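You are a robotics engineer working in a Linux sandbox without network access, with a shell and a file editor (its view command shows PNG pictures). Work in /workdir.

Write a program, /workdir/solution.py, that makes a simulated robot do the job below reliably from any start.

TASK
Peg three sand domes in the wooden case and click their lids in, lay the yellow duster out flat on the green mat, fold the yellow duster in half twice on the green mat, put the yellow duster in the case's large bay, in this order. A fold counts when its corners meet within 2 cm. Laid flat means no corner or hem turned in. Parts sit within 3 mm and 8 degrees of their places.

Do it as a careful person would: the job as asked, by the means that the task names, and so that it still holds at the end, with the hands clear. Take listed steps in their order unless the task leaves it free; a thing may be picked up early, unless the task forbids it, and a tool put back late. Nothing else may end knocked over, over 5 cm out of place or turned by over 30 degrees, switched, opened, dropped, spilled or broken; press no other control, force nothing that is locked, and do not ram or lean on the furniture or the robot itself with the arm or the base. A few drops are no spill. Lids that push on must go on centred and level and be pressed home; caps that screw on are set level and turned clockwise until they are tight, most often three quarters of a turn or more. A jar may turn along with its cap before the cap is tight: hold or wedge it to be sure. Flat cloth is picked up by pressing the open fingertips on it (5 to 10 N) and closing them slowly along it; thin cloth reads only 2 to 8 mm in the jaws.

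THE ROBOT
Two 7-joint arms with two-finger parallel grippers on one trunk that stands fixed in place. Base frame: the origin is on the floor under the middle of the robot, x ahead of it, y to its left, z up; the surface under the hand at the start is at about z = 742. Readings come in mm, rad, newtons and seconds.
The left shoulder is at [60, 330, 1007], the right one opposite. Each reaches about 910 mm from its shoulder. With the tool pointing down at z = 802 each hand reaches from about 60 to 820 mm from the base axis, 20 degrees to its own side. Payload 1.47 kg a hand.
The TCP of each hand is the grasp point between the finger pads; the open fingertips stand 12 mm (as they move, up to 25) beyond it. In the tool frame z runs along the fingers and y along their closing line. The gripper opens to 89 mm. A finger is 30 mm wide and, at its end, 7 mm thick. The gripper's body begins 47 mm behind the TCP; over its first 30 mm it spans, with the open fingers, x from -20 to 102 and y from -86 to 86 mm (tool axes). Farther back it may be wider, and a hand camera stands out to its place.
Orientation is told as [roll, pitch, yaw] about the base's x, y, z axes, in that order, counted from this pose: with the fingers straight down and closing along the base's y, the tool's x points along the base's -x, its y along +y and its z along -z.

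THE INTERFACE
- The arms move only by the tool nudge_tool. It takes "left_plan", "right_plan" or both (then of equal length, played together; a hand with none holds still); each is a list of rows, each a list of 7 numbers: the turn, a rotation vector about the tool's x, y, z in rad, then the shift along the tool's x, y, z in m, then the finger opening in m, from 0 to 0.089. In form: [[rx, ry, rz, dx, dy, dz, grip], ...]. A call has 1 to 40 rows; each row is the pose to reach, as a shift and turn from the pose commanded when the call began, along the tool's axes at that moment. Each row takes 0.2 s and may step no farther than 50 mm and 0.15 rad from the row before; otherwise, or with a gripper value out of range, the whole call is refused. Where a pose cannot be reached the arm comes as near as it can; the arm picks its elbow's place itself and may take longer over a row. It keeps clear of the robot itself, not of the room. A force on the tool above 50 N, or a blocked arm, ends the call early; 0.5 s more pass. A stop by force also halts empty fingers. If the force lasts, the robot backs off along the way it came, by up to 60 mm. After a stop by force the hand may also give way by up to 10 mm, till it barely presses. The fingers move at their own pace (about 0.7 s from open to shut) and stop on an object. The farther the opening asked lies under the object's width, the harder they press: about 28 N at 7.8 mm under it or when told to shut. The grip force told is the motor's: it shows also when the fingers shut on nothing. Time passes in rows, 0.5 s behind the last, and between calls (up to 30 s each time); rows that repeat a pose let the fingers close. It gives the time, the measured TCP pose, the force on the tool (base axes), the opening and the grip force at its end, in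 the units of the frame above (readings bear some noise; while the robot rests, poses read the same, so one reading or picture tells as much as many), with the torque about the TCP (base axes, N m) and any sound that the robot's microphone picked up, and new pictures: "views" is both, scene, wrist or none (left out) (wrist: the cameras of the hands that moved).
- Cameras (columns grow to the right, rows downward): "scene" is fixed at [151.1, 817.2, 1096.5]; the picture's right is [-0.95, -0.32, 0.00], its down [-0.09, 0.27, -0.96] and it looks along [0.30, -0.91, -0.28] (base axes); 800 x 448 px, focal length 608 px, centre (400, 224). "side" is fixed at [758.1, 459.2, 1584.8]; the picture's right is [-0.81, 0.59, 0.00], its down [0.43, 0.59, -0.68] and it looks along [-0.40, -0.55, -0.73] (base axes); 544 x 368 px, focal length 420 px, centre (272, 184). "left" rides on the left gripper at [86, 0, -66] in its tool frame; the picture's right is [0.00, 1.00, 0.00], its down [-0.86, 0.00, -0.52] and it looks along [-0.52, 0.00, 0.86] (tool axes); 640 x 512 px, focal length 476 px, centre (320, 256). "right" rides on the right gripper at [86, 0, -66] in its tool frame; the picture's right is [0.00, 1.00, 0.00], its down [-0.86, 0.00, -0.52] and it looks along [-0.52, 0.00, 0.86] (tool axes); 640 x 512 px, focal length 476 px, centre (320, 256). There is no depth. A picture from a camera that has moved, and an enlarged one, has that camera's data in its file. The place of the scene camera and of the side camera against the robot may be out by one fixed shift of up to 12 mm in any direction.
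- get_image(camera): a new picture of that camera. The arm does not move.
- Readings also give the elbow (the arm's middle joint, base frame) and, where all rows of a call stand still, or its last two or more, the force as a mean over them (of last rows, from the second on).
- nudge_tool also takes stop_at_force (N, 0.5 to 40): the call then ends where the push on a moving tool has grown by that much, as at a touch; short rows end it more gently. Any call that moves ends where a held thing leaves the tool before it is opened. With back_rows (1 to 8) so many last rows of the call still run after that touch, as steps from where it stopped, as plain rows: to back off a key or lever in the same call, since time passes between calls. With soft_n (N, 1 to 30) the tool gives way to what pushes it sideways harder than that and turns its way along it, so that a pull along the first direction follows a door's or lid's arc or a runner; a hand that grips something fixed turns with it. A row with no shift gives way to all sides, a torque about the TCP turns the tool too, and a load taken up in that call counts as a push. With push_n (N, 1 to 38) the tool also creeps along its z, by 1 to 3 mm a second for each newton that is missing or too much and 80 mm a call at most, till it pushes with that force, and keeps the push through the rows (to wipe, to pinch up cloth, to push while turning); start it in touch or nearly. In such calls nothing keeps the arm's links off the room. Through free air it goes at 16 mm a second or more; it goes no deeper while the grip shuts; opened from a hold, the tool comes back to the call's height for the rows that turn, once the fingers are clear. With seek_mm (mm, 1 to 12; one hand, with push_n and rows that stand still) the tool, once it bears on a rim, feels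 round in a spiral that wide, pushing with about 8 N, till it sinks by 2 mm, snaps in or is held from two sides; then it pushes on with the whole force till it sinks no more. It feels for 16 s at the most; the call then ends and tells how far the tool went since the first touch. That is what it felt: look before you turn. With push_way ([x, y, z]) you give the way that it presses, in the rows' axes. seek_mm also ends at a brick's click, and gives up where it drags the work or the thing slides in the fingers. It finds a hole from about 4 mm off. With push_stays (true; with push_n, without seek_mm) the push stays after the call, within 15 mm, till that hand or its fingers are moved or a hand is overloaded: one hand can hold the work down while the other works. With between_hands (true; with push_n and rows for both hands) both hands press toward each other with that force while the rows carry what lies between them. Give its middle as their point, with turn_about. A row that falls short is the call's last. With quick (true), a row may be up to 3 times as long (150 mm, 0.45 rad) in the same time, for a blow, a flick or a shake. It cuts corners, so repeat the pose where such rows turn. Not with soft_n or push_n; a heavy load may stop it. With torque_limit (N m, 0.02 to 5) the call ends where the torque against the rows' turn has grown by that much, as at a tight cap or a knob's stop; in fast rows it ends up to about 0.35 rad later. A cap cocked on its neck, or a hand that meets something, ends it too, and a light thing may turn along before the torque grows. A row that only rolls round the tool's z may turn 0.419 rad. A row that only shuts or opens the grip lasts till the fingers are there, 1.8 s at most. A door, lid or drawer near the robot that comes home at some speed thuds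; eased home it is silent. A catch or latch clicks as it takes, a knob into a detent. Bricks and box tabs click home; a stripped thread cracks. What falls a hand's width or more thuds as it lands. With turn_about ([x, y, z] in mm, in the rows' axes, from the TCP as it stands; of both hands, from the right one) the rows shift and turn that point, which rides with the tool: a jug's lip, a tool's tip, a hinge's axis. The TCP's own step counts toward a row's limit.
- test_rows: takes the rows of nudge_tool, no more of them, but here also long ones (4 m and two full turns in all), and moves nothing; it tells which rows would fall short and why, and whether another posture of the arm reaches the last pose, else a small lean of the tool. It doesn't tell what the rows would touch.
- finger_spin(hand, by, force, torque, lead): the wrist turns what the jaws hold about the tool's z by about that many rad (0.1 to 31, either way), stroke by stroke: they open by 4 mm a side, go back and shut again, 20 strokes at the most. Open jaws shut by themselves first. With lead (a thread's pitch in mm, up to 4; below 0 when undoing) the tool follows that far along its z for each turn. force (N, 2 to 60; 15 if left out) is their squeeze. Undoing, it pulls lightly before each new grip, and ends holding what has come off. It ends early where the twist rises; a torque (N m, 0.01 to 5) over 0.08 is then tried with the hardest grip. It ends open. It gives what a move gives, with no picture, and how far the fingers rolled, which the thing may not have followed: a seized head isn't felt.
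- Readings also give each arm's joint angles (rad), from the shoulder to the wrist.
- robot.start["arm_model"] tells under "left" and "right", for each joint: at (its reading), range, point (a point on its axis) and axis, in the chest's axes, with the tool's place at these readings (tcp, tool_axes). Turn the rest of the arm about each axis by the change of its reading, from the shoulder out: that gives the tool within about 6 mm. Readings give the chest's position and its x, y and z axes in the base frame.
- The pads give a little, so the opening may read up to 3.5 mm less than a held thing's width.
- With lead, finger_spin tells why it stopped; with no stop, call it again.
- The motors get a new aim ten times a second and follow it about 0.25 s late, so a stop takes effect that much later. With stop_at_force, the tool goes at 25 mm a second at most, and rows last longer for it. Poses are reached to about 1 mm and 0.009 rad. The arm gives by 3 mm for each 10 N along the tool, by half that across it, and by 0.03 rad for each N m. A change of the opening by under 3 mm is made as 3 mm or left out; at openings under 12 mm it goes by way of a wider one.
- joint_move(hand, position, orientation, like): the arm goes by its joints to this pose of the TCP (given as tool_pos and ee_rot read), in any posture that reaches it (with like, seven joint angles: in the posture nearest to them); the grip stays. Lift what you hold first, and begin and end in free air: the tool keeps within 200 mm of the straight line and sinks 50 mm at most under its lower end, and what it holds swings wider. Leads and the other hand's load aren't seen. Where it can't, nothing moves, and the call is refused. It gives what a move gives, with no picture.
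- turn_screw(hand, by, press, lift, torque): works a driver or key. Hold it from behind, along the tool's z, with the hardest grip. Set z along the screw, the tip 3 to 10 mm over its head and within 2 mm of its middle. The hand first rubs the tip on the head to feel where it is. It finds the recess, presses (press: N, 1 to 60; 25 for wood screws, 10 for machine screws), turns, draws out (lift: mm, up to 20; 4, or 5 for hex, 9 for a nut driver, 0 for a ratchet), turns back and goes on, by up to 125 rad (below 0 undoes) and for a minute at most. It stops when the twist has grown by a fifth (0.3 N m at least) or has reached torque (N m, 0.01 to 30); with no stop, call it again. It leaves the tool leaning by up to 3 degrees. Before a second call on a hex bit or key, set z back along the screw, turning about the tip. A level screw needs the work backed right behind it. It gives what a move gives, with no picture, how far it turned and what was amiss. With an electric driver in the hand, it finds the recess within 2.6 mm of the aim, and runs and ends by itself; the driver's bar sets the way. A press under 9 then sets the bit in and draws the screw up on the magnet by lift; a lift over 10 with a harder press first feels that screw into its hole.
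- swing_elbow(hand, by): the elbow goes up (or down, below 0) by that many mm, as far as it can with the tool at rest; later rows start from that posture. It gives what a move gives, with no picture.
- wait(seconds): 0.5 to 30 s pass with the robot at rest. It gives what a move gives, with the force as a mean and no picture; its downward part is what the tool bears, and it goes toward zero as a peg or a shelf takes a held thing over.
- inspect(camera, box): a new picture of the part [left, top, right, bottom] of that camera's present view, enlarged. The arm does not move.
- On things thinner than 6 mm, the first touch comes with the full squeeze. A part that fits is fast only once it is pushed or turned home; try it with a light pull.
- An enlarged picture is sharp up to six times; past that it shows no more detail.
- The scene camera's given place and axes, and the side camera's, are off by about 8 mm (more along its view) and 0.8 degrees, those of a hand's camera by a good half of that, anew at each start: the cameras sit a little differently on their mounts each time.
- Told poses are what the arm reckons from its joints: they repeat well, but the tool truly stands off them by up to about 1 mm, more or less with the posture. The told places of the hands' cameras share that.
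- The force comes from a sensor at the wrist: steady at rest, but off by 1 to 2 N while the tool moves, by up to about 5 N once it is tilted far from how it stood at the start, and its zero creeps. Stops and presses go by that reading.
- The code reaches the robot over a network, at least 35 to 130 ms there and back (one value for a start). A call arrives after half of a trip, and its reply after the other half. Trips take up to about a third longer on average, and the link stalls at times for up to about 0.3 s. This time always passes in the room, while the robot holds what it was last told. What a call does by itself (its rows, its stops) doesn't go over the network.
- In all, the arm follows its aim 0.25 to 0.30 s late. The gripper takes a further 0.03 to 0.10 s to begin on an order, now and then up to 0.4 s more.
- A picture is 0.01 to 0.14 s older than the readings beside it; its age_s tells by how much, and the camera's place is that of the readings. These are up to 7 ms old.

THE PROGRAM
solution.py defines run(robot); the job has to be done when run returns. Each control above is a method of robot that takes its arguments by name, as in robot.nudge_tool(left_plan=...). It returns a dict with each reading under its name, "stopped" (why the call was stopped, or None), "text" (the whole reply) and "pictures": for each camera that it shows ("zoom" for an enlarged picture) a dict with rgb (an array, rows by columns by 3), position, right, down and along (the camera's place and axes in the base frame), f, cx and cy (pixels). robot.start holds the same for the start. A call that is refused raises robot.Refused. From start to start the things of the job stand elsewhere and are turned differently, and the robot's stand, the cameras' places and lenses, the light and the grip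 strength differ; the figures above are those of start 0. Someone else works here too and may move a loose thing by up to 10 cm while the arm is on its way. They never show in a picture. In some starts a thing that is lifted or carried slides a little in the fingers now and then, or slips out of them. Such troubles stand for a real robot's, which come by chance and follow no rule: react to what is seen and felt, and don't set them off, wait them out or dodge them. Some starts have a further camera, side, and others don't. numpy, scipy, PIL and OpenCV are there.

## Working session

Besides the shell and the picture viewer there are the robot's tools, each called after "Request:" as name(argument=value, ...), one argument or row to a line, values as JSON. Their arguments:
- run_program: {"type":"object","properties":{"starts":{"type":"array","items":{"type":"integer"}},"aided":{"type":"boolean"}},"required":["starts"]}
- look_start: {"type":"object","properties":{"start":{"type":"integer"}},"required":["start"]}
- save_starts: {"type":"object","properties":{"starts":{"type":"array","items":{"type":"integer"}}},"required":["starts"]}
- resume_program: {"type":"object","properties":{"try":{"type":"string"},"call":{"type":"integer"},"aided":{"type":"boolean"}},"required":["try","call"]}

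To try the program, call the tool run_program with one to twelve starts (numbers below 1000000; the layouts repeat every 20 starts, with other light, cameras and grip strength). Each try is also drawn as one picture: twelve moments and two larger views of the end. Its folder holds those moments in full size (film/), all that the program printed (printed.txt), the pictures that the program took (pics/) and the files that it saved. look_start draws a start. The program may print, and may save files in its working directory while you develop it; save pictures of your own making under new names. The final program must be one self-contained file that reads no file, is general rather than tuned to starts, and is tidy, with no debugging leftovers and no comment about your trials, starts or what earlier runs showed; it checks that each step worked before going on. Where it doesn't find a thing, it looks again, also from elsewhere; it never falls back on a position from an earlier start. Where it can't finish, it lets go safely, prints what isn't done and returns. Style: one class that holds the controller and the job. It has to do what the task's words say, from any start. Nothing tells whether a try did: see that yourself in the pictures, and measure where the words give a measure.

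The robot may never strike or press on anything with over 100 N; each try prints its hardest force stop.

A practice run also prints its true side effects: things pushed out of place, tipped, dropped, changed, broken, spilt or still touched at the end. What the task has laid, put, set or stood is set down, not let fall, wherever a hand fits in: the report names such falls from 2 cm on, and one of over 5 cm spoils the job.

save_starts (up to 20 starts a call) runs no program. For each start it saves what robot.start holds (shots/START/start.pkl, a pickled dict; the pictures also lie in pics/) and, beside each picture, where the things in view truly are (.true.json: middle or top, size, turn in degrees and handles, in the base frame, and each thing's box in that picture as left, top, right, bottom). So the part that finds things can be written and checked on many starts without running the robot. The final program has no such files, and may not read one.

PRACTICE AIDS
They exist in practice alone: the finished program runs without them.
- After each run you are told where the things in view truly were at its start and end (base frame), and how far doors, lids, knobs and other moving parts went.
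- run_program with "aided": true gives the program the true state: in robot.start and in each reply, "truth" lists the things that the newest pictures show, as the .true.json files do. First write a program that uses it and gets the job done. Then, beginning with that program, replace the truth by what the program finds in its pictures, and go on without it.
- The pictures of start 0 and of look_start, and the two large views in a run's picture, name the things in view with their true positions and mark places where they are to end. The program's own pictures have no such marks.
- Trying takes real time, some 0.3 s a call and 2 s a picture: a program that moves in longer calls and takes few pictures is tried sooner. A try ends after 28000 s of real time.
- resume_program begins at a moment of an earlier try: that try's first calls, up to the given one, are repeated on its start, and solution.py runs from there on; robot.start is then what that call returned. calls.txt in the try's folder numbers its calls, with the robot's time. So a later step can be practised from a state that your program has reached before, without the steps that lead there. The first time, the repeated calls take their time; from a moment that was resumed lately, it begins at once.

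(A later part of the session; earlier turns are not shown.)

```bash
cd /workdir; cat src/d_1parts.py; cat tools/mockfold.py; cat tools/mock.py | head -120
```

```text
    # ------------------------------------------------------------------ domes and lids: taking them up

    def clearance(self, points):
        """How far points lie from the mat, the board, and the case with its pegs and pegged domes."""
        z, (x, y) = points[..., 2], np.moveaxis(local(points, self.case), -1, 0)
        bays = np.minimum(*(outside(abs(x - middle) - half, abs(y) - BAY_HALF, CASE_FLOOR - z)
                            for middle, half in ((BAY_OFFSET, BAY_HALF), (PEG_OFFSET, PEG_BAY_HALF))))
        gaps = [z - TABLE, np.maximum(outside(abs(x) - CASE_HALF[0], abs(y) - CASE_HALF[1], z - CASE_TOP), -bays)]
        for row, pegged in zip(PEG_ROW, self.pegged):
            radius, top = (21, DOME.seat + DOME.foot) if pegged else (PEG.radius, PEG_TOP)
            gaps.append(outside(np.hypot(x - PEG_OFFSET, y - row) - radius, z - top))
        if self.board is not None:
            gaps.append(outside(*np.moveaxis(abs(local(points, self.board)) - BOARD_HALF, -1, 0), z - BOARD_TOP))
        return np.min(gaps, 0)

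    def crowding(self, points, but):
        """How far points lie from the loose things, all but the one at this place."""
        gaps = [np.full(points.shape[:-1], 99.0)]
        for solid in (DOME, LID):
            gaps += [norm(points - p) - 1.3 * solid.radius for p in self.loose[solid.kind] if norm(p - but) > solid.radius + 8]
        return np.min(gaps, 0)

    def look_at(self, aim, tilt):
        """Takes the left camera to where it sees a thing from above, or that much aslant, with nothing in the way."""
        easy, options = self.easy_yaw('left', aim), []
        for yaw in easy + np.arange(-6, 7) * 0.42:
            place, attitude = self.view_pose('left', aim, 170 if tilt else 220, yaw, tilt)
            eye = unit(place + axes_of(attitude) @ CAMERA - aim)
            sight = aim + np.linspace(12, 60, 13)[:, None] * eye
            room = min(self.clearance(sight).min(), self.crowding(sight, aim).min(), LID.radius + 3)
            options.append((0.5 * abs(yaw - easy) + 0.5 * abs(yaw - self.attitude['left'][0]) + 12 * abs(np.arccos(eye[2]) - tilt)
                            - room + self.misfit('left', place[None], attitude[None])[0], place, attitude))
        self.travel({'left': (*min(options, key=lambda option: option[0])[1:], 89)}, 830)

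    def examine(self, solid, guess):
        """The pose of a dome or lid near guess, from a look from above and one aslant; None if there is none."""
        reach = 0.5 * solid.radius + 8
        self.look_at(guess, 0)
        wide = self.picture('left', solid.kind + 'wide')
        self.case = self.refine_box(wide, CASE_HALF, CASE_TOP, self.case)
        if self.board is not None:
            self.board = self.refine_box(wide, BOARD_HALF, BOARD_TOP, self.board)
        pics = [self.zoom('left', guess, 1.2 * solid.radius + reach, solid.kind + 'top')]
        part = self.fit(solid, pics, guess, reach)
        self.tell('top', part)  #dbg
        if part.match < 0.3:
            return None
        guess = on_plane(pics[0], project(pics[0], part.centre), guess[2])
        self.look_at(guess, CAMERA_TILT)
        pics.append(self.zoom('left', guess, 1.2 * solid.radius + 9, solid.kind + 'side'))
        part = self.fit(solid, pics, guess, 7)
        self.tell('both', part)  #dbg
        gap = self.clearance(part.centre - UP * solid.foot)
        if part.tilt < 0.06 and abs(gap) < 2:
            part.centre = part.centre - UP * gap
        return part if part.match > 0.42 else None

    def plan_grasp(self, part):
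        """How the fingers can close on a part: along its axis if it stands, else from straight above, and then best
        across its axis, with the part at the pads' corner over which the hand will tip to stand it up.
        The hand leans only as far as the arm needs it to."""
        solid, stands = part.solid, part.tilt < 0.5
        easy = self.easy_yaw('left', part.centre)
        shape = np.r_[finger_points(solid.opening), finger_points(solid.width)]
        yaws, offsets, depths = np.array(list(itertools.product(
            easy + wrap(self.case[2] - easy, np.pi / 32) + np.arange(-27, 28) * np.pi / 32,
            np.linspace(-1, 1, 9) * (9.0 if solid is LID else 4), solid.depths if stands else (5.6, 4.9, 4.2, 3.5)))).T
        cost = 0.15 * abs(yaws - easy) + 0.9 * (depths.max() - depths)
        if stands:
            cost += 0.1 * abs(offsets)
        else:
            askew = abs(wrap(yaws + np.pi - bearing(part.axis)))
            cost += np.minimum(3 * askew + 0.6 * (offsets - offsets.min()), 4 + 0.1 * abs(offsets))
        for pitch, inward in ((0, 0), (0.1, 0), (-0.1, 0), (0, 0.06), (0.2, 0), (-0.2, 0), (0, 0.12), (0.3, 0), (-0.3, 0), (0.45, 0)):
            attitudes = np.c_[yaws, pitch * heading(yaws).T + inward * heading(easy) - unit(part.axis[:2]) * part.tilt * stands]
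            axes = axes_of(attitudes)
            places = part.centre - offsets[:, None] * axes[..., 0] + (depths - tip_length(solid.width))[:, None] * axes[..., 2]
            reached = np.flatnonzero(self.misfit('left', places, attitudes, 145) == 0)
            points = places[reached, None] + shape @ axes[reached].transpose(0, 2, 1)
            gaps = self.clearance(points).min(1)
            if (gaps > 0.5).any():
                crowded = np.maximum(8 - self.crowding(points, part.centre).min(1), 0)
                k = reached[np.argmin(cost[reached] + 0.6 * np.maximum(3.5 - gaps, 0) + 0.3 * crowded + 100 * (gaps <= 0.5))]
                ways = [axes[k] @ [aside, 0, -2 * solid.foot - 18] for aside in (0, 3, -3, 6, -6)]
                rooms = [min(self.clearance(places[k] + np.linspace(0.15, 1, 9)[:, None, None] * way + shape @ axes[k].T).min(), 4)
                         for way in ways]
                self.log('grasp yaw %.2f pitch %.2f %.2f off %.1f depth %.1f gap %.1f cost %.1f' % (yaws[k], pitch, inward, offsets[k], depths[k], gaps[reached == k][0], cost[k]), np.round(rooms, 1))  #dbg
                return SimpleNamespace(place=places[k], attitude=attitudes[k], way=ways[np.argmax(rooms)], room=max(rooms))
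        return None

    def make_room(self, part):
        """Pushes the board a little away from a part that lies close beside it; tells whether it did."""
        if self.board is None or self.board_pushes > 2:
            return False
        beside = local(part.centre, self.board)
        if not 0 < outside(*(abs(beside) - BOARD_HALF)) < 32:
            return False
        across = np.argmax(abs(beside) - BOARD_HALF)
        out, along = np.eye(2)[across] * np.sign(beside[across]), np.eye(2)[1 - across]
        easy = self.easy_yaw('left', part.centre)
        attitude = np.array([easy + wrap(self.board[2] + bearing(along) - easy, np.pi), 0, 0])
        for share in sorted(np.linspace(-0.8, 0.8, 17), key=abs):
            start, end = (at(placed(BOARD_HALF * (out + share * along) + out * off, self.board), TABLE + 2.5) + FINGERTIP
                          for off in (10, -4))
            points = start + finger_points(0) @ axes_of(attitude).T
            if (min(self.clearance(points).min(), self.crowding(points, part.centre).min(), norm(points - part.centre).min() - 11) > 1.5
                    and self.misfit('left', start[None], attitude[None], 145)[0] < 10):
                self.board_pushes += 1
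                self.travel({'left': (start + UP * 35, attitude, 0)}, 830)
                if not self.feel(start, 5):
                    self.feel(end, 12)
                    self.shift(['left'], 3 * unit(start - end))
                self.shift(['left'], UP * 60)
                return True
        return False

    def feel(self, place, force, step=5):
        """Moves the left hand slowly to a place; tells whether it met something on the way."""
        self.play({'left': [(place, None, None)]}, step=step, stop_at_force=force)
        return bool(self.reply['stopped'])

    def take(self, part, grasp):
        solid, axes = part.solid, axes_of(grasp.attitude)
        self.travel({'left': (grasp.place + grasp.way + UP * 8, grasp.attitude, solid.opening)}, 830)
        self.play({'left': [(grasp.place + grasp.way, None, None)]}, hold=1)
        if self.feel(grasp.place, 6) and norm(self.place['left'] - grasp.place) > 1.7:
            raise Trouble(f'the fingers met something beside a {solid.kind}')
        self.play({'left': [(None, None, solid.width + 3), (None, None, solid.width - 1), (None, None, solid.width - 8)]}, hold=2)
        self.say('gripped %s' % np.round(self.read('left', 'tool_pos') - grasp.place, 1), ['left'])  #dbg
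        if self.read('left', 'width') < solid.width - 5 or self.read('left', 'finger_force') < 4:
            raise Trouble(f'the fingers missed a {solid.kind}')
        offset = (part.centre - self.read('left', 'tool_pos')) @ axes * [1, 0, 1]
        self.held = SimpleNamespace(solid=solid, offset=offset, axis=part.axis @ axes)
        self.play({'left': [(self.place['left'] + unit(grasp.way) * 14, None, None)]}, step=7)
        self.play({'left': [(at(self.place['left'], 835 + solid.foot), None, None)]}, step=25)

    def holding_pose(self, centre, yaw):
        """The tool's pose that has the held part upright at centre."""
        axes = axes_of([yaw, 0, 0])
        axis = axes @ self.held.axis
        axes = Rotation.from_rotvec(unit(np.cross(axis, UP)) * np.arccos(np.clip(axis[2], -1, 1))).as_matrix() @ axes
        return centre - axes @ self.held.offset, attitude_of(axes, yaw)

    def set_down(self):
        """Sets the held part on bare mat, as nearly upright as the hand can tip it."""
        held, here = self.held, self.place['left']
        free = self.free[self.free[:, 0] > self.mat[0] + 100] if len(self.free) > 9 else np.array([at(here, TABLE)])
        spot = free[np.argmin(norm(free - here) + 9 * np.maximum(abs(norm((free - self.shoulder['left'])[:, :2]) - 440) - 130, 0))]
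        easy = self.easy_yaw('left', spot)
        yaws, tips = np.array(list(itertools.product(easy + np.arange(-13, 14) * 0.2, np.arange(-3, 23) * 0.05))).T
        attitudes = np.c_[yaws, -tips[:, None] * heading(yaws).T]
        axes = axes_of(attitudes)
        rise = (axes @ held.axis)[:, 2]
        radii, heights = np.concatenate(held.solid.parts).T
        under = (np.outer(np.sqrt(1 - np.minimum(rise ** 2, 1)), radii) - np.outer(rise, heights)).max(1)
        fingers = -((finger_points(held.solid.width) - held.offset) @ axes.transpose(0, 2, 1))[..., 2].min(1)
        places = spot + UP * np.maximum(under, fingers)[:, None] - axes @ held.offset
        k = np.argmin(np.arccos(np.clip(rise, -1, 1)) + 0.2 * np.maximum(fingers - under, 0) + 0.03 * abs(yaws - easy)
                      + self.misfit('left', places, attitudes))
        self.log('set down at', np.round(spot), 'yaw %.2f tip %.2f tilt %.2f drop %.1f' % (yaws[k], tips[k], np.arccos(min(rise[k], 1)), fingers[k] - under[k]))  #dbg
        middle, level = places[k] + axes[k] @ held.offset + UP * 14, attitudes[k] * [1, 0, 0]
        self.carry(middle + UP * 10 - axes_of(level) @ held.offset, level)
        self.play({'left': [(middle - axes_of(o) @ held.offset, o, None) for o in np.linspace(level, attitudes[k], 4)[1:]]}, hold=1)
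        self.feel(places[k], 3)
        self.drop_hold()

    def carry(self, place, attitude):
        """Takes the held part to a pose, gently and over all that stands on the table."""
        start = self.place['left']
        height = max(start[2], place[2], 835 + self.held.solid.foot)
        self.play({'left': [(at(start, height), None, None), (at(place, height), attitude, None), (place, None, None)]}, step=35, hold=1)

    def drop_hold(self, spare=8.0):
        """Opens the fingers a little round the held part and draws them off it."""
        solid, self.held = self.held.solid, None
        self.play({'left': [(None, None, solid.width + w) for w in (-2, 2, spare)]}, hold=2)
        self.shift(['left'], UP * (2 * solid.foot + 8), step=10)
        self.shift(['left'], UP * 35)

    # ------------------------------------------------------------------ domes and lids: putting them in

    def aim_at(self, target, place, gap):
        """Holds the part upright at a gap over a target, and looks at both until they are in line.
        Gives the place of the target's top, and the tool's pose that has the part's foot on it."""
        held, easy = self.held, self.easy_yaw('left', place)
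        yaw = easy + wrap(self.case[2] - easy, np.pi)
        for look in range(4):
            top = place + UP * target.parts[-1][-1, 1]
            pose = self.holding_pose(top + UP * (gap + held.solid.foot), yaw)
            if norm(pose[1][1:]) > held.solid.slant:
                raise Trouble(f'the {held.solid.kind} sits askew in the fingers')
            if not look:
                self.carry(*pose)
            elif norm(pose[0] - self.place['left']) < 2.5 and norm(pose[1] - self.attitude['left']) < 0.06:
                return top, pose[0] - UP * gap, pose[1]
            else:
                self.play({'left': [(*pose, None)]}, hold=1)
            here, axes = self.read('left', 'tool_pos'), self.tool_axes('left')
            centre, axis = here + axes @ held.offset, axes @ held.axis
            pics = [self.zoom('left', centre, 1.2 * held.solid.radius + 5, held.solid.kind + 'held')]
            part = self.refine(held.solid, pics, centre, axis, 0.7, 0.1)
            slid = self.fit(held.solid, pics, centre, 6, 0.7, axis)
            self.tell('held %s' % np.round((part.centre - here) @ axes - held.offset, 1), part); self.tell('slid', slid)  #dbg
            part = slid if slid.score > 1.15 * part.score + 3 else part
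            seen = self.fit_upright(target, [self.zoom('left', place, 1.2 * target.radius + 9, target.kind + 'aim')], place, 7)
            self.tell('target %s' % np.round(seen.centre - place, 1), seen)  #dbg
            if part.match < 0.25 or seen.match < 0.28:
                raise Trouble(f'the {held.solid.kind} or its place is not where it should be')
            held.offset, held.axis, place = (part.centre - here) @ axes, part.axis @ axes, at(seen.centre, place[2])
        raise Trouble(f'the {held.solid.kind} does not come in line')

    def insert(self, target, place, gap, depth, enough):
        """Lowers the held part onto or into a target, by that depth if it will go, and at least far enough.
        Where it bears on the rim, it is lifted and aimed again, a hair aside from the third time on."""
        for attempt in range(5):
            top, touch, attitude = self.aim_at(target, place, gap)
            touch = touch + at(0.5 * (attempt > 1) * heading(2.1 * attempt), 0)
            for height in (12, 8, 5, 3):
                self.play({'left': [(touch + UP * height, attitude, None)]}, step=18, hold=1)
                self.log('  line', np.round(self.read('left', 'tool_pos') - touch, 2))  #dbg
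            self.feel(touch - UP * depth, 4, step=1.5)
            self.say('in %s' % np.round(self.read('left', 'tool_pos') - touch, 1), ['left'])  #dbg
            if touch[2] - self.read('left', 'tool_pos')[2] > enough:
                return
            self.shift(['left'], UP * 15, step=8)
            place = at(top, place[2])
        raise Trouble(f'a {self.held.solid.kind} does not go in')

    def peg_dome(self, k):
        self.insert(PEG, self.peg(k), 55, PEG_TOP - CASE_FLOOR, 3.5)
        self.shift(['left'], 0, push_n=4, hold=4)
        self.drop_hold(7)
        seat, pics = at(self.peg(k), DOME.seat), []
        for tilt in (CAMERA_TILT, 0):
            self.look_at(seat + UP * DOME.foot, tilt)
            pics.append(self.zoom('left', seat, 38, 'domeseat'))
        dome = self.fit(DOME, pics, seat, 6, 0.5)
        self.tell('seat %s' % np.round(dome.centre - seat, 1), dome)  #dbg
        if dome.match > 0.3 and dome.tilt < 0.08 and norm(dome.centre[:2] - seat[:2]) < 8 and abs(dome.centre[2] - seat[2]) < 4:
            self.pegged[k] = True

    def lid_in_collar(self, k):
        """The place of the lid in this peg's dome, once home; None if the collar shows empty."""
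        seat = at(self.peg(k), DOME.seat)
        self.look_at(seat + UP * DOME.foot, 0)
        pic = self.zoom('left', seat, 34, 'lidseat')
        collar = at(self.fit_upright(DOME, [pic], seat, 7).centre, LID.seat)
        rings = collar + np.c_[heading(np.arange(24) * np.pi / 12).T, np.zeros(24)] * np.array([3.5, 7.2, 11.5])[:, None, None]
        inside, rim, around = cv2.remap(pic['rgb'][..., 1], project(pic, rings).astype(np.float32), None, cv2.INTER_LINEAR)
        self.log('collar', np.round(collar, 1), np.percentile(inside, 30), np.median(rim), around.max())  #dbg
        return collar if np.percentile(inside, 30) > 0.65 * np.median(rim) > around.max() else None

    def click_lid(self, k):
        """Sets the held lid in the collar and presses it with the shut fingertips, harder each time, until it snaps.
        The arm gives outward under a push, so the hand draws inward by as much."""
        snaps = self.snaps
        self.insert(DOME, at(self.peg(k), DOME.seat), 26, 2.6, 1.3)
        self.drop_hold()
        for force in (10, 16, 25, 0):
            lid = self.lid_in_collar(k)
            if lid is None or self.lidded[k] or not force:
                break
            handle, easy = lid + UP * LID_HANDLE + FINGERTIP, self.easy_yaw('left', lid)
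            self.travel({'left': (handle + UP * 25, np.array([easy, 0, 0]), 0)})
            self.shift(['left'], -UP * 19, step=10, hold=1)
            self.feel(handle - UP * 2, 2, step=2)
            self.say('on handle %.1f' % (self.read('left', 'tool_pos')[2] - handle[2]), ['left'])  #dbg
            self.shift(['left'], at(0.12 * force * heading(easy), 0), push_n=force, step=0.4, hold=4)
            self.say('pressed %.1f' % (self.read('left', 'tool_pos')[2] - handle[2]), ['left'])  #dbg
            height = self.read('left', 'tool_pos')[2] - handle[2]
            self.lidded[k] = bool(abs(height) < 2.5 and (self.snaps > snaps or force > 20))
            self.shift(['left'], UP * 30, step=15)
        if lid is None:
            self.lidded[k] = None

    def next_part(self, solid):
        """Examines the likely places, those that misled before last, until a dome or lid shows."""
        for guess in sorted(self.loose[solid.kind], key=lambda p: sum(norm(p - q) < 8 for q in self.mistaken))[:5]:
            part = self.examine(solid, guess)
            if part:
                part.guess = guess
                return part
            self.mistaken.append(guess)
        return None

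    def fit_parts(self, solid, done, put_in):
        """Brings a dome or a lid to each peg where it is not yet done."""
        unseen = 0
        for _ in range(self.mode['parts']):
            if None not in done or unseen > 4:
                break
            try:
                self.look_over(unseen)
                part = self.next_part(solid)
                if part is None:
                    unseen += 1
                    continue
                grasp = self.plan_grasp(part)
                if (grasp is None or grasp.room < 2.5) and self.make_room(part):
                    continue
                if grasp is None:
                    self.mistaken.append(part.guess)
                    unseen += 1
                    continue
                self.take(part, grasp)
                if part.tilt < 0.5:
                    put_in(done.index(None))
                else:
                    self.set_down()
            except Trouble as trouble:
                self.log('TROUBLE', trouble)  #dbg
                self.recover()
        return all(done)

    def recover(self):
        """Frees the left hand: it backs off, and sets down what it still holds."""
        for _ in range(3):
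            try:
                if self.held and self.read('left', 'width') < self.held.solid.width - 5:
                    self.held = None
                if not self.held:
                    self.shift(['left'], 0, grip=min(self.read('left', 'width') + 6, 89), hold=1)
                self.lift(['left'], max(850 - self.place['left'][2], 5))
                if self.held:
                    self.set_down()
                return
            except Trouble as trouble:
                self.log('TROUBLE again', trouble)  #dbg
                self.free = self.free[norm(self.free - self.fingertip('left') * [1, 1, 0] - UP * TABLE) > 60]
        raise Trouble('the left hand cannot be freed')
import sys; sys.path[:0]=['/workdir','/workdir/tools']
from mock import *
import os; os.chdir('/workdir/tmp')
for k in map(int,sys.argv[1:]):
    m=Mock(k); j=Job(m); m.job=j; j.say=lambda *a:None; j.keep=lambda *a:None; j.cloth_truth=lambda:None; j.gaps=lambda *a:None; j.zoom=lambda *a:None; j.true_corners=lambda *a:None
    j.log=lambda *a,**k:(print(*a,**k) if a[0][:6] in os.environ.get('SHOW','astrid stance elbow MISS way').split() else None)
    c=j.thing('wooden case')['centre']; x0=max(c[0]-166,330+0.5*max(0,c[1]-70)); yl=c[1]-170; o=np.array([x0,yl])
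    j.case=np.r_[c[:2],0.]; j.mat=j.case[:2]-[191,660]; j.wall=j.mat[1]-30; j.near_x=x0; j.left_y=yl
    j.mode=dict(j.MODE,film=False,**eval(os.environ.get('M','{}'))); j.outline_seen=lambda *a:np.zeros((0,2))
    print('=====',k,c); j.posture('left',*j.rest_pose('left')[:2]); j.posture('right',*j.rest_pose('right')[:2]); t=time.time()
    dx=float(os.environ.get('DX',35))
    j.corner_of=lambda o,g,*a:g; j.lower_hem=lambda hem,o,i:(o,i)
    dy=float(os.environ.get('DY',75)); fx=float(os.environ.get('FX',0))
    m.polys=[rect(o+[fx+156,-187],0,312,330),rect(o+[dx+156,-dy-83],0,312,165),rect(o+[dx+232,-dy-83],0,160,165),rect(o+[90,-85],0,160,165),rect(j.case[:2]+[37,0],0,160,165)]
    j.look_over=lambda:None; j.refine_box=lambda p,h,t,c:c
    print(j.put_duster_away(),'cpu',time.time()-t,'margin',m.marg)
import os,sys,pickle,copy,time; sys.path[:0]=['/workdir','/workdir/tools']
from solution import *; from kin import Kin
class Mock:
    class Refused(Exception): pass
    def __init__(s,k):
        s.start=pickle.load(open(f'/workdir/shots/{k}/start.pkl','rb')); s.start['truth']=json.load(open(f'/workdir/shots/{k}/pics/000_scene.true.json'))['things']
        s.r=copy.copy(s.start); s.job=None; s.worst=0; s.gap=1e9
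        s.P={h:np.array(s.r[h+'_tool_pos']) for h in HANDS}; s.R={h:Rotation.from_euler('xyz',s.r[h+'_ee_rot']).as_matrix()@DOWN for h in HANDS}
        s.K={h:Kin(s.start,h) for h in HANDS}; s.q={h:np.array(s.r[h+'_joint angles']) for h in HANDS}; s.marg=1e9
    def out(s):
        s.r=copy.copy(s.r)
        for h in HANDS:
            s.r[h+'_tool_pos']=s.P[h].round(1).tolist(); s.r[h+'_ee_rot']=Rotation.from_matrix(s.R[h]@DOWN).as_euler('xyz').tolist()
            s.r[h+'_joint angles']=s.q[h]; s.r[h+'_elbow']=s.K[h].fk(s.q[h])[2][3]
        s.r['text']=''; return s.r
    def nudge_tool(s,left_plan=None,right_plan=None,**kw):
        tr={}
        for h,pl in zip(HANDS,(left_plan,right_plan)):
            if pl is None: continue
            pl=np.array(pl); assert 1<=len(pl)<=40
            k=3 if kw.get('quick') else 1
            assert norm(np.diff(np.r_[[[0,0,0]],pl[:,3:6]],axis=0)).max()<=0.05*k
            Rs=Rotation.from_rotvec(np.r_[[[0,0,0]],pl[:,:3]]); assert (Rs[:-1].inv()*Rs[1:]).magnitude().max()<=0.15*k
            assert 0<=pl[:,6].min() and pl[:,6].max()<=0.089
            Ps=s.P[h]+pl[:,3:6]@s.R[h].T*1000; Ms=s.R[h]@Rs[1:].as_matrix()
            y=s.job.attitude[h][0]; os=[]
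            for M in Ms: os.append(attitude_of(M,y)); y=os[-1][0]
            m=s.job.misfit(h,Ps,np.array(os))
            if m.max()>12:
                i=m.argmax(); a=s.job.arm(h,Ps[i:i+1],np.array(os[i:i+1])); print('   MISFIT',h,round(m.max()),Ps[i].round(),os[i].round(2),'span',a.span.round(),'bend',a.bend.round(2),'roll',a.roll.round(2),'wall',s.job.wall_shortfall(h,a).round(),kw)
            w=(1e9,); lim=(1e9,); trace=[s.q[h].round(2).tolist()]
            for P,M,o in zip(Ps,Ms,os):
                s.q[h]=s.K[h].ik(s.q[h],P,M,n=3); J=s.K[h].fk(s.q[h])[2]
                trace.append((P.round().tolist(),o.round(2).tolist(),s.q[h].round(2).tolist()))
                w=min(w,(J[3,1]-s.job.wall,P.round().tolist(),o.round(1).tolist(),s.q[h].round(2).tolist()))
                lim=min(lim,(min((s.q[h]-s.K[h].rng[:,0]).min(),(s.K[h].rng[:,1]-s.q[h]).min()),P.round().tolist(),s.q[h].round(2).tolist()))
            if h=='right':
                s.marg=min(s.marg,w[0])
                if w[0]<146: print('   WALL',round(w[0]),*w[1:])
            if lim[0]<0.03:
                print("   LIMIT",h,*lim[1:])
                if __import__("os").environ.get("TRACE"): print(*trace,sep="\n"); sys.exit()
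            tr[h]=[SimpleNamespace(place=p,attitude=o) for p,o in zip(Ps,os)]
            s.P[h],s.R[h]=Ps[-1],Ms[-1]; g=pl[-1,6]*1000
            s.r[h+'_width']=max(g,4); s.r[h+'_finger_force']=20 if g<1.6 else 0
        n=len(next(iter(tr.values())))
        for h in HANDS: tr.setdefault(h,[SimpleNamespace(place=s.P[h],attitude=s.job.attitude[h])]*n)
        g=[s.job.arms_gap(a,b) for a,b in zip(tr['left'],tr['right'])]
        if min(g)<-5: i=int(np.argmin(g)); print('   GAP',round(min(g)),tr['left'][i].place.round(),tr['right'][i].place.round(),kw)
        s.r['t']+=0.2*n+0.5
        return s.out()
    def joint_move(s,hand,position,orientation,like):
        s.P[hand]=np.array(position); s.R[hand]=Rotation.from_euler('xyz',orientation).as_matrix()@DOWN; s.q[hand]=s.K[hand].near(np.array(like),s.P[hand],s.R[hand]); return s.out()
    def get_image(s,camera):
        if camera=='scene': return s.start
        R=s.R[camera]; p=dict(position=s.P[camera]+R@CAMERA,right=R[:,1],down=R@[-.856,0,-.517],along=R@[-.517,0,.856],f=476,cx=320,cy=256)
        im=np.full((512,640,3),(70,110,90),np.uint8); poly=s.polys.pop(0) if len(s.polys)>1 else s.polys[0]
        cv2.fillPoly(im,[(project(p,np.c_[poly,np.full(len(poly),744)])*8).astype(np.int32)],(200,160,45),cv2.LINE_AA,3); p['rgb']=im
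        return {'pictures':{camera:p}}
def rect(c,a,l,w): return np.array([c+heading(a)*i*l/2+perp(heading(a))*k*w/2 for i,k in((1,1),(-1,1),(-1,-1),(1,-1))])
if __name__=='__main__':
  import os; os.chdir('/workdir/tmp')
  for k in map(int,sys.argv[1:]):
    m=Mock(k); j=Job(m); m.job=j; j.say=lambda *a:None; j.keep=lambda *a:None; j.cloth_truth=lambda:None
    c=j.thing('wooden case')['centre']; j.mock=1; x0=max(c[0]-166,330+0.5*max(0,c[1]-70)); yl=c[1]-170; d=np.array(j.thing('yellow duster')['centre'][:2]); o=np.array([x0,yl])
    dr=-perp(heading(2.45))
    m.polys=[d+np.array([[-130,0],[-30,-60],[90,-50],[130,10],[0,60]]), o+np.array([[80,-70],[40,-180],[290,-390],[150,-100]]),
      o+np.array([[5,10],[5,-400],[100,-380],[270,-170]]), o+np.array([[280,-20],[250,0],[10,0],[10,-325],[250,-325],[320,-250]]),
      *[o+np.array([[310,0],[15,0],[0,-15],[0,-325],[310,-325]])+[x,0] for x in (0,75,0)], o+np.array([[280,-20],[250,0],[10,0],[10,-325],[250,-325],[320,-250]]), rect(o+[160,-165],0,316,334),
      rect(o+[130,-130],2.8,320,160), rect(o+[60,-75]+heading(-.25)*75,-.25,160,160)]
    print('=====',k,c); j.case=np.r_[c[:2],0.]; j.mat=j.case[:2]-[191,660]; j.wall=j.mat[1]-30; j.near_x=x0; j.left_y=yl; j.zoom=lambda *a:None; j.gaps=lambda *a:None; j.picture0=j.picture; j.picture=lambda h,*a:None if a and a[0]=='hang' else j.picture0(h,*a); j.mode=dict(force=8,force2=8,tuck=5,ridge=os.environ.get('R','across'),opening=40,least2=1.8,open2=40,parts=12, film=False, rounds=11, b1=4, b2=3, inset=24, stow=40, out=4, cant=0.08, anchored=True); j.posture('left',*j.rest_pose('left')[:2]); j.posture('right',*j.rest_pose('right')[:2]); t=time.time(); j.cloth_test(); print('cpu',time.time()-t,'margin',m.marg)
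```

```bash
cd /workdir; ls runs | tr '\n' ' ' | cut -c1-2500; echo; for d in runs/043_*; do echo "== $d"; grep -E "FLAT|corners \[|TRUE (look|end)|GAPS fold1|RELAY" $d/log.txt | grep -v "TRUE corners" | head -5 | cut -c1-210; done
```

```text
002_start17 002_start2 003_start0 004_start0 004_start11 004_start16 004_start6 005_start0 005_start10 005_start14 005_start6 006_start0 006_start1 006_start11 006_start14 006_start16 006_start17 006_start3 006_start6 007_start0 007_start1 007_start10 007_start11 007_start14 007_start16 007_start17 007_start19 007_start3 007_start5 007_start6 007_start7 008_start5 009_start0 009_start1 009_start10 009_start14 009_start16 009_start17 009_start3 009_start5 009_start7 010_start17 011_start10 012_start10 013_start10 014_start10 015_start10 016_start0 016_start1 016_start11 016_start12 016_start13 016_start16 016_start17 016_start19 016_start2 016_start3 016_start4 016_start9 017_start0 017_start11 017_start13 017_start16 017_start17 017_start19 017_start2 017_start6 017_start9 018_start0 018_start17 018_start9 019_start0 019_start11 019_start13 019_start16 019_start17 019_start19 019_start2 019_start9 020_start20 020_start21 020_start22 020_start23 020_start25 020_start26 020_start30 020_start33 020_start34 020_start35 020_start37 020_start38 021_start20 021_start21 021_start22 021_start23 021_start25 021_start26 021_start30 021_start33 021_start34 021_start35 021_start37 021_start38 022_start33 023_start33 024_start33 025_start33 026_start33 027_start33 028_start33 029_start33 030_start33 031_start33 032_start33 033_start33 034_start33 035_start33 036_start33 037_start33 038_start33 039_start33 040_start33 041_start25 042_start30 043_start40 043_start42 043_start44 043_start45 043_start46 043_start47 043_start48 043_start50 043_start51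 043_start55 043_start58 043_start59 

== runs/043_start40
== runs/043_start42
== runs/043_start44
 325.7 FLAT
 345.9 corners [ 365. -165.] 332 {'left': array([ 375.21052983, -182.47889882]), 'right': array([ 705.44566125, -193.8437502 ])}
 345.9   TRUE look [[380, -182, 1], [405, -234, 39], [651, -225, 33], [706, -192, 3]]
 348.6   TRUE end [[379, -181, 1], [412, -193, 9], [662, -192, 4], [706, -192, 3]]
 357.5 GAPS fold1 [[-173, 6, 1], [-155, 4, 3], [163, -4, 3], [164, -6, 1]] near [18.0, 18.0, 2.0, 2.0] max 337
== runs/043_start45
 405.4 FLAT
 428.3 corners [405. -70.] 316 {'left': array([395.76225978, -92.24636365]), 'right': array([708.83257393, -86.81625137])}
 428.3   TRUE look [[705, -88, 1], [396, -94, 1], [448, -131, 35], [679, -135, 35]]
 430.9   TRUE end [[704, -85, 1], [396, -93, 1], [434, -94, 5], [668, -92, 7]]
 439.8 GAPS fold1 [[161, 6, 3], [-151, -2, 1], [-150, -4, 3], [139, -2, 3]] near [23.0, 3.0, 3.0, 23.0] max 312
== runs/043_start46
 339.4 FLAT
 365.3 corners [ 365. -210.] 332 {'left': array([ 352.02893986, -239.51413286]), 'right': array([ 687.7462399 , -237.42457955])}
 365.3   TRUE look [[351, -241, 1], [401, -278, 41], [655, -269, 35], [687, -238, 3]]
 367.7   TRUE end [[351, -241, 1], [391, -248, 9], [645, -236, 7], [687, -238, 3]]
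 377.3 GAPS fold1 [[-173, 0, 1], [-150, -12, 3], [158, 6, 2], [166, 4, 1]] near [26.0, 26.0, 8.0, 8.0] max 339
== runs/043_start47
 375.4 FLAT
 397.4 corners [ 384. -113.] 335 {'left': array([ 370.95763381, -175.22704401]), 'right': array([ 703.61653174, -160.5652523 ])}
 397.4   TRUE look [[423, -177, 38], [376, -178, 1], [703, -160, 5], [680, -174, 37]]
 397.4 RELAY
 409.2 corners [ 384. -113.] 335 {'left': array([ 369.57422686, -181.52879935]), 'right': array([ 702.49060877, -164.36592589])}
== runs/043_start48
 459.9 FLAT
 483.2 corners [409. -66.] 308 {'left': array([422.30769523, -94.19385711]), 'right': array([ 734.80894624, -113.52931769])}
 483.2   TRUE look [[464, -132, 33], [672, -125, 34], [737, -116, 1], [425, -94, 6]]
 485.7   TRUE end [[475, -103, 2], [688, -111, 4], [737, -114, 1], [424, -94, 8]]
 495.4 GAPS fold1 [[-118, 4, 3], [126, -8, 4], [154, -6, 2], [-162, 10, 7]] near [46.0, 27.0, 27.0, 46.0] max 316
== runs/043_start50
 245.1 FLAT
 269.3 corners [406. -73.] 316 {'left': array([ 394.79444869, -112.00904014]), 'right': array([ 703.42786204, -109.42440024])}
 269.3   TRUE look [[681, -133, 37], [452, -136, 33], [397, -111, 1], [701, -113, 1]]
 272.9   TRUE end [[667, -109, 9], [434, -114, 3], [396, -109, 3], [701, -113, 1]]
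 282.1 GAPS fold1 [[148, 2, 11], [-154, -4, 3], [-154, 2, 1], [160, 0, 1]] near [16.0, 5.0, 5.0, 16.0] max 314
== runs/043_start51
== runs/043_start55
 369.4 FLAT
== runs/043_start58
 202.3 FLAT
 227.5 corners [432. -15.] 337 {'left': array([444.62283438, -38.67418912]), 'right': array([781.43949996, -59.74774014])}
 227.5   TRUE look [[780, -64, 1], [729, -79, 33], [484, -80, 32], [447, -39, 1]]
 229.8   TRUE end [[780, -63, 1], [739, -61, 6], [491, -44, 2], [446, -39, 1]]
 238.8 GAPS fold1 [[168, -12, 1], [168, -13, 9], [-167, 14, 3], [-169, 12, 1]] near [8.0, 8.0, 3.0, 3.0] max 338
== runs/043_start59
 357.2 FLAT
 381.0 corners [ 365. -162.] 309 {'left': array([ 377.52546888, -185.13738762]), 'right': array([ 689.59444116, -204.29718457])}
 381.0   TRUE look [[415, -226, 32], [637, -227, 41], [688, -207, 2], [387, -190, 11]]
 383.8   TRUE end [[426, -195, 4], [651, -208, 12], [689, -204, 2], [384, -189, 11]]
 392.9 GAPS fold1 [[-140, -1, 3], [144, -10, 12], [154, -6, 2], [-158, 16, 11]] near [25.0, 14.0, 14.0, 25.0] max 312
```

```bash
cd /workdir; cat tools/pics.py tools/montage.py tools/corner.py; ls runs/043_start50 | head -80 | tr '\n' ' '; head -c 1500 runs/042*/calls.txt; tail -3 runs/042*/calls.txt | cut -c1-200
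```

```text
"""pics.py cols size pattern... : ortho views of hand pictures with true corners"""
import sys,glob,json; sys.path[:0]=['/workdir','/workdir/tools']
from seq import *
n=int(sys.argv[1]); size=int(sys.argv[2]); ims=[]; labs=[]
for pat in sys.argv[3:]:
    for f in sorted(glob.glob(pat)):
        j=json.load(open(f[:-3]+'json'))
        ims.append(draw(dict(f=f,truth=[x for x in j.get('truth') or [] if x['name']=='yellow duster'],pin=[]),min(1900//n,630),size)); labs.append(f.split('start')[1])
montage(ims,'/workdir/tmp/a.png',n,ims[0].size[0],labs)
import sys
from PIL import Image, ImageDraw
def montage(files, out, cols=4, w=400, labels=None):
    ims=[Image.open(f).convert('RGB') if isinstance(f,str) else f for f in files]
    ims=[im.resize((w,int(im.height*w/im.width)),Image.LANCZOS) for im in ims]
    h=max(i.height for i in ims)
    rows=(len(ims)+cols-1)//cols
    M=Image.new('RGB',(cols*w,rows*h))
    d=ImageDraw.Draw(M)
    for k,im in enumerate(ims):
        M.paste(im,((k%cols)*w,(k//cols)*h))
        lab=labels[k] if labels else (files[k] if isinstance(files[k],str) else str(k))
        d.text(((k%cols)*w+3,(k//cols)*h+3),lab[-40:],fill=(255,0,255))
    M.save(out)
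if __name__=='__main__':
    montage(sys.argv[4:],sys.argv[1],int(sys.argv[2]),int(sys.argv[3]))
import sys,glob,json; sys.path[:0]=['/workdir','/workdir/tools']
from seq import *
ims=[];labs=[]
for a in sys.argv[1:]:
    d,k,lo,hi=a.split(':')
    for f in sorted(glob.glob('runs/'+d+'/p*_top_right.png'))[int(lo):int(hi)]:
        j=json.load(open(f[:-3]+'json')); t=[x for x in j['truth'] if x['name']=='yellow duster'][0]
        p=np.array(t['own_corners']['ABCD'.index(k)]); im,to=ortho(load(f),p,1.8,150)
        im=np.clip((im.astype(float)-60)*1.6,0,255).astype(np.uint8)
        cv2.circle(im,to(p),2,(0,0,255),-1); ims.append(Image.fromarray(im)); labs.append('%s %s z%d'%(d[-2:],f.split('/')[-1][:3],p[2]-742))
montage(ims,'/workdir/tmp/a.png',7,270,labs)
calls.txt film film.png log.txt p01_A_left.json p01_A_left.png p02_A_right.json p02_A_right.png p03_B_left.json p03_B_left.png p04_B_right.json p04_B_right.png p05_C_left.json p05_C_left.png p06_C_right.json p06_C_right.png p07_C_left.json p07_C_left.png p08_C_right.json p08_C_right.png p09_over_left.json p09_over_left.png p10_top_right.json p10_top_right.png p11_top_right.json p11_top_right.png p12_top_right.json p12_top_right.png p13_top_right.json p13_top_right.png p14_top_right.json p14_top_right.png p15_top_right.json p15_top_right.png p16_top_right.json p16_top_right.png p17_top_right.json p17_top_right.png p18_corner_left.json p18_corner_left.png p19_corner_right.json p19_corner_right.png p20_fold1_right.json p20_fold1_right.png p21_astride_left.json p21_astride_left.png p22_pinched_left.json p22_pinched_left.png p23_astride_right.json p23_astride_right.png p24_pinched_right.json p24_pinched_right.png p25_corner_left.json p25_corner_left.png p26_corner_right.json p26_corner_right.png p27_smoothed_right.json p27_smoothed_right.png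 p28_fold2_right.json p28_fold2_right.png p29_over_left.json p29_over_left.png p30_slid_right.json p30_slid_right.png p31_astride_left.json p31_astride_left.png p32_pinched_left.json p32_pinched_left.png p33_astride_right.json p33_astride_right.png p34_pinched_right.json p34_pinched_right.png p35_smoothed_left.json p35_smoothed_left.png p36_bay_left.json p36_bay_left.png pics printed.txt solution.py track.txt 1 2.2 s joint_move
2 8.0 s joint_move
3 8.9 s nudge_tool
4 9.0 s get_image
5 9.4 s get_image
6 12.1 s joint_move
7 13.5 s joint_move
8 14.8 s joint_move
9 17.5 s nudge_tool
10 17.6 s get_image
11 18.0 s get_image
12 19.7 s joint_move
13 22.2 s nudge_tool
14 22.4 s get_image
15 22.7 s get_image
16 26.3 s nudge_tool
17 26.4 s get_image
18 26.8 s get_image
19 29.7 s nudge_tool
20 29.8 s get_image
21 35.0 s nudge_tool
22 37.9 s joint_move
23 38.0 s get_image
24 40.9 s nudge_tool
25 42.5 s nudge_tool
26 44.0 s nudge_tool
27 46.1 s nudge_tool
28 52.4 s nudge_tool
29 53.5 s nudge_tool
30 57.8 s nudge_tool
31 62.0 s nudge_tool
32 63.1 s nudge_tool
33 64.8 s nudge_tool
34 66.1 s nudge_tool
35 69.0 s nudge_tool
36 69.1 s get_image
37 72.5 s nudge_tool
38 73.7 s nudge_tool
39 75.2 s nudge_tool
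40 77.3 s nudge_tool
41 83.5 s nudge_tool
42 89.8 s nudge_tool
43 95.9 s nudge_tool
44 97.0 s nudge_tool
45 100.3 s nudge_tool
46 104.2 s nudge_tool
47 105.8 s nudge_tool
48 109.8 s nudge_tool
49 110.9 s nudge_tool
50 113.0 s nudge_tool
51 114.4 s nudge_tool
52 117.1 s nudge_tool
53 120.4 s joint_move
54 120.6 s get_image
55 125.1 s nudge_tool
56 126.3 s nudge_tool
57 127.8 s nudge_tool
58 129.8 s nudge_tool
59 131.9 s nudge_tool
60 133.1 s nudge_tool
61 136.4 s nudge_tool
62 138.2 s nudge_tool
63 139.5 s nudge_tool
64 143.5 s nudge_tool
65 144.6 s nudge_tool
66 146.1 s nudge_tool
67 147.8 s nudge_tool
68 149.1 s nudge_tool
69 152.8 s nudge_tool
70 152.9 s get_image
71 157.4 s nudge_tool
72 158.6 169 346.1 s nudge_tool
170 349.8 s nudge_tool
171 349.9 s get_image
```

```bash
cd /workdir; cat runs/042*/printed.txt | tail -3; cat runs/043_start50/printed.txt | tail -3; sed -n '/FLAT/,$p' runs/043_start50/log.txt | grep -vE "PIC|stance|elbow|joints off" | cut -c1-230 | head -70
```

```text
real 453
real 1550
 245.1 FLAT
 253.9 press l [436.8, -51.7, 767.6] o[-1.69, -0.0, -0.05] F[-1.3, 1.8, 9.4] w40.5 ff2.0 | r [690.9, -82.3, 767.1] o[-1.7, 0.0, 0.01] F[-2.2, -0.1, 7.8] w40.5 ff1.2
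 257.6 shut l [455.3, -53.8, 768.4] o[-1.69, -0.0, -0.05] F[-0.8, -0.3, 3.5] w2.4 ff27.8 | r [672.3, -80.5, 767.8] o[-1.7, 0.01, 0.01] F[0.7, -0.1, 3.6] w2.4 ff27.9
 258.7 lifted l [454.6, -52.7, 792.1] o[-1.7, -0.01, -0.05] F[-0.2, -0.2, -0.1] w2.4 ff28.2 | r [671.0, -80.7, 789.5] o[-1.7, 0.0, 0.01] F[-0.3, 0.4, 0.1] w2.4 ff27.8
 269.3 corners [406. -73.] 316 {'left': array([ 394.79444869, -112.00904014]), 'right': array([ 703.42786204, -109.42440024])}
 269.3   TRUE look [[681, -133, 37], [452, -136, 33], [397, -111, 1], [701, -113, 1]]
 272.9 end l [441.0, -123.0, 787.3] o[-1.56, 0.0, -0.2] F[-0.4, -0.2, 0.0] w2.4 ff27.7 | r [657.2, -129.0, 786.3] o[-1.56, -0.0, 0.1] F[0.0, 0.3, 0.3] w2.4 ff27.6
 272.9   TRUE end [[667, -109, 9], [434, -114, 3], [396, -109, 3], [701, -113, 1]]
 282.1   TRUE corners [[703, -106, 753], [401, -111, 745], [401, -106, 743], [715, -107, 743]] open 0.51 top 757.0 dist [302, 5, 314, 15, 302, 314]
 282.1 FOLDED fold1 [312. 165.] over [[7.0, 6.0], [1.0, -1.0]] wavy 4 blunt [0.0, 3.0, 1.0, 6.0] skew 2
 282.1 GAPS fold1 [[148, 2, 11], [-154, -4, 3], [-154, 2, 1], [160, 0, 1]] near [16.0, 5.0, 5.0, 16.0] max 314
 285.5 astride left [-6.8  -0.07  0.04] 0
 289.8 corner left 20 66 [ 400. -109.] [ 400. -106.]
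 293.5 press l [403.0, -114.6, 763.4] o[-6.8, -0.06, 0.03] F[-1.5, 2.1, 10.5] w61.2 ff2.9
 301.8 shut l [410.2, -121.5, 768.0] o[-6.8, -0.07, 0.04] F[-1.6, 1.7, 5.1] w7.2 ff3.7
 303.0 shut l [410.5, -121.4, 770.0] o[-6.8, -0.07, 0.04] F[-0.1, 0.1, 0.4] w7.2 ff3.7
 304.3 shut l [410.9, -121.4, 773.1] o[-6.8, -0.07, 0.04] F[0.1, -0.3, 0.4] w7.2 ff3.7
 305.9 lifted l [411.1, -121.1, 797.8] o[-6.8, -0.07, 0.04] F[-0.2, -0.3, 0.6] w2.4 ff27.2
 305.9   TRUE pinched [[703, -106, 11], [415, -123, 41], [412, -122, 36], [715, -107, 1]]
 305.9 astride right [-2.35 -0.06 -0.06] 0
 305.9 way 0.2 38
 309.4 corner right 20 66 [ 401. -274.] [ 395. -262.]
 313.5 press r [401.1, -257.3, 762.4] o[-2.35, -0.05, -0.05] F[-1.2, -0.4, 9.7] w65.7 ff0.5
 317.2 shut r [407.5, -249.2, 768.8] o[-2.35, -0.06, -0.06] F[-0.1, 0.0, 0.4] w2.1 ff28.1
 318.2 lifted r [407.2, -250.1, 793.7] o[-2.35, -0.06, -0.06] F[-0.3, -0.1, 0.2] w2.1 ff28.2
 318.2   TRUE pinched [[703, -107, 11], [413, -122, 41], [411, -122, 37], [715, -109, 1]]
 325.8 far left [ 720. -106.] [ 716.24646992 -105.35318185]
 325.8 far right [ 723. -272.] [ 717.04332995 -246.02467099]
 330.0 end l [703.5, -129.2, 785.3] o[-3.92, 0.05, -0.95] F[-3.5, 0.0, -0.5] w2.1 ff26.2 | r [704.3, -218.7, 785.9] o[-5.49, 0.0, 0.8] F[-0.1, -0.3, 0.5] w2.1 ff27.8
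 330.0   TRUE end [[704, -106, 15], [702, -141, 32], [702, -143, 30], [715, -109, 1]]
 334.2   TRUE freed [[708, -106, 10], [704, -99, 21], [704, -106, 21], [716, -108, 1]]
 342.8 stroked r [707.6, -114.7, 773.4] o[-3.92, 0.0, 0.0] F[0.0, 0.0, 0.2] w0.0 ff22.3
 344.4 patted r [708.7, -113.9, 770.4] o[-3.92, 0.0, 0.0] F[-0.9, -0.3, 3.2] w0.0 ff23.1
 345.9   TRUE smoothed [[709, -105, 5], [706, -96, 14], [706, -101, 15], [716, -107, 1]]
 349.2   TRUE corners [[709, -105, 747], [706, -96, 756], [706, -101, 757], [716, -107, 743]] open 0.27 top 767.0 dist [13, 5, 18, 8, 11, 19]
 349.2 FOLDED fold2 [156. 165.] over [[-2.0, 3.0], [6.0, 11.0]] wavy 7 blunt [4.0, 4.0, 3.0, 8.0] skew 1
 349.2 GAPS fold2 [[0, -3, 5], [-3, 6, 14], [-3, 1, 15], [7, -5, 1]] near [8.0, 5.0, 5.0, 8.0] max 20
 355.2 press r [621.0, -179.6, 764.2] o[-3.53, -0.0, 0.0] F[-0.7, -0.1, 2.6] w69.9 ff0.9
 358.8 slid r [442.6, -106.2, 764.0] o[-3.53, 0.0, 0.0] F[1.6, -0.6, 4.6] w70.5 ff1.2
 364.2 OVER case [489.24, 149.73, -0.0] board [424.25, 344.33, -0.08] {'dome': [[362, 409], [494, 366], [417, 394]], 'lid': [[456, 289], [519, 317], [392, 319], [518, 382], [521, 354], [522, 369], [333, 399]]}
 370.4   TRUE corners [[530, -32, 748], [527, -23, 758], [526, -27, 758], [538, -34, 743]] open 0.26 top 765.0 dist [13, 4, 20, 9, 11, 21]
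 370.4 FOLDED slid [156. 165.] over [[0.0, 5.0], [9.0, 12.0]] wavy 9 blunt [4.0, 3.0, 2.0, 11.0] skew 1
 370.4 GAPS slid [[0, -3, 6], [-3, 6, 16], [-4, 2, 16], [8, -5, 1]] near [10.0, 4.0, 4.0, 10.0] max 22
 370.4   TRUE before [[530, -32, 6], [527, -23, 16], [526, -27, 16], [538, -34, 1]]
 374.0 astride left [-2.35  0.06  0.06] 0
 378.1 corner left 26 76 [538. -23.] [538. -30.]
 381.7 press l [530.4, -39.7, 759.3] o[-2.35, 0.06, 0.05] F[-0.6, 0.2, 8.0] w77.1 ff2.9
 385.5 shut l [520.5, -47.8, 767.9] o[-2.35, 0.06, 0.05] F[0.7, 1.8, 4.2] w3.6 ff27.9
 386.5 lifted l [519.5, -48.2, 791.2] o[-2.35, 0.06, 0.05] F[0.1, -0.6, 0.1] w3.6 ff28.0
 386.5   TRUE pinched [[523, -45, 40], [525, -43, 42], [522, -47, 52], [526, -43, 24]]
 386.5 astride right [-3.92  0.06 -0.06] 0
 386.5 way 0.1 37
 390.0 corner right 26 76 [ 539. -200.] [ 542. -192.]
 393.7 press r [534.8, -182.0, 758.7] o[-3.92, 0.06, -0.05] F[-2.3, 1.3, 7.9] w78.9 ff3.1
 397.5 shut r [524.3, -172.9, 767.3] o[-3.93, 0.05, -0.05] F[1.3, 0.0, 2.9] w2.7 ff28.3
 398.6 lifted r [523.0, -173.6, 791.1] o[-3.93, 0.05, -0.05] F[-0.1, 0.1, -0.1] w2.7 ff27.7
 398.6   TRUE pinched [[524, -43, 39], [527, -42, 41], [524, -44, 52], [527, -43, 23]]
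 400.7 leg l [510.0, -48.4, 825.9] o[-2.35, 0.0, -0.4] F[-1.5, 0.2, 0.0] w3.6 ff28.0 | r [511.3, -175.7, 826.0] o[-3.92, 0.0, 0.4] F[0.0, -0.4, -0.1] w2.7 ff27.9
 403.0 leg l [445.1, -48.9, 957.2] o[-2.35, 0.0, -0.4] F[-1.3, -0.2, -0.4] w3.6 ff28.0 | r [445.3, -175.9, 957.5] o[-3.92, 0.0, 0.4] F[0.0, -0.2, -0.1] w2.7 ff27.7
 406.0 leg l [476.0, 212.3, 958.5] o[-2.35, -0.0, -0.39] F[-1.6, -0.2, 0.1] w3.6 ff28.1 | r [474.9, 86.3, 957.2] o[-3.93, 0.0, 0.4] F[-0.1, -0.3, 0.2] w2.7 ff27.3
 408.5 leg l [506.0, 213.6, 882.4] o[-2.36, 0.0, -0.4] F[-1.3, -0.1, -0.3] w3.6 ff28.3 | r [505.7, 86.0, 882.2] o[-3.93, 0.0, 0.4] F[0.0, -0.2, 0.3] w2.7 ff27.6
 411.3 leg l [592.3, 213.1, 793.4] o[-2.36, 0.0, -0.4] F[-1.5, -0.3, -0.1] w3.6 ff27.5 | r [592.1, 86.1, 792.8] o[-3.93, 0.0, 0.4] F[0.0, -0.2, 0.0] w2.7 ff28.0
 411.3 end l [592.3, 213.1, 793.4] o[-2.36, 0.0, -0.4] F[-1.5, -0.3, -0.1] w3.6 ff27.5 | r [592.1, 86.1, 792.8] o[-3.93, 0.0, 0.4] F[0.0, -0.2, 0.0] w2.7 ff28.0
 411.3   TRUE end [[595, 212, 41], [598, 214, 43], [595, 215, 53], [598, 207, 26]]
 415.0   TRUE freed [[620, 210, 16], [614, 219, 19], [612, 219, 27], [604, 203, 7]]
 423.4 stroked l [601.2, 230.0, 780.2] o[-3.93, 0.0, 0.0] F[-0.3, -0.4, 0.1] w0.0 ff22.4
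 425.1 patted l [601.7, 229.6, 776.1] o[-3.93, 0.01, -0.0] F[-0.5, -0.1, 3.4] w0.0 ff22.7
 426.5   TRUE smoothed [[624, 212, 10], [620, 219, 11], [615, 221, 14], [604, 208, 7]]
 429.2 FOLDED bay [156. 165.] over [[-5.0, 1.0], [-12.0, 11.0]] wavy 5 blunt [6.0, 1.0, 4.0, 4.0] skew 10
 429.2 GAPS bay [[8, -3, 10], [4, 4, 11], [-1, 6, 14], [-12, -7, 7]] near [8.0, 6.0, 6.0, 18.0] max 21
```

```bash
cd /workdir; python3 tools/montage.py tmp/a.png 4 450 runs/043_start{50,58,45}/p*_{smoothed_right,fold2_right,smoothed_left,bay_left}.png
```

```text
(no output)
```

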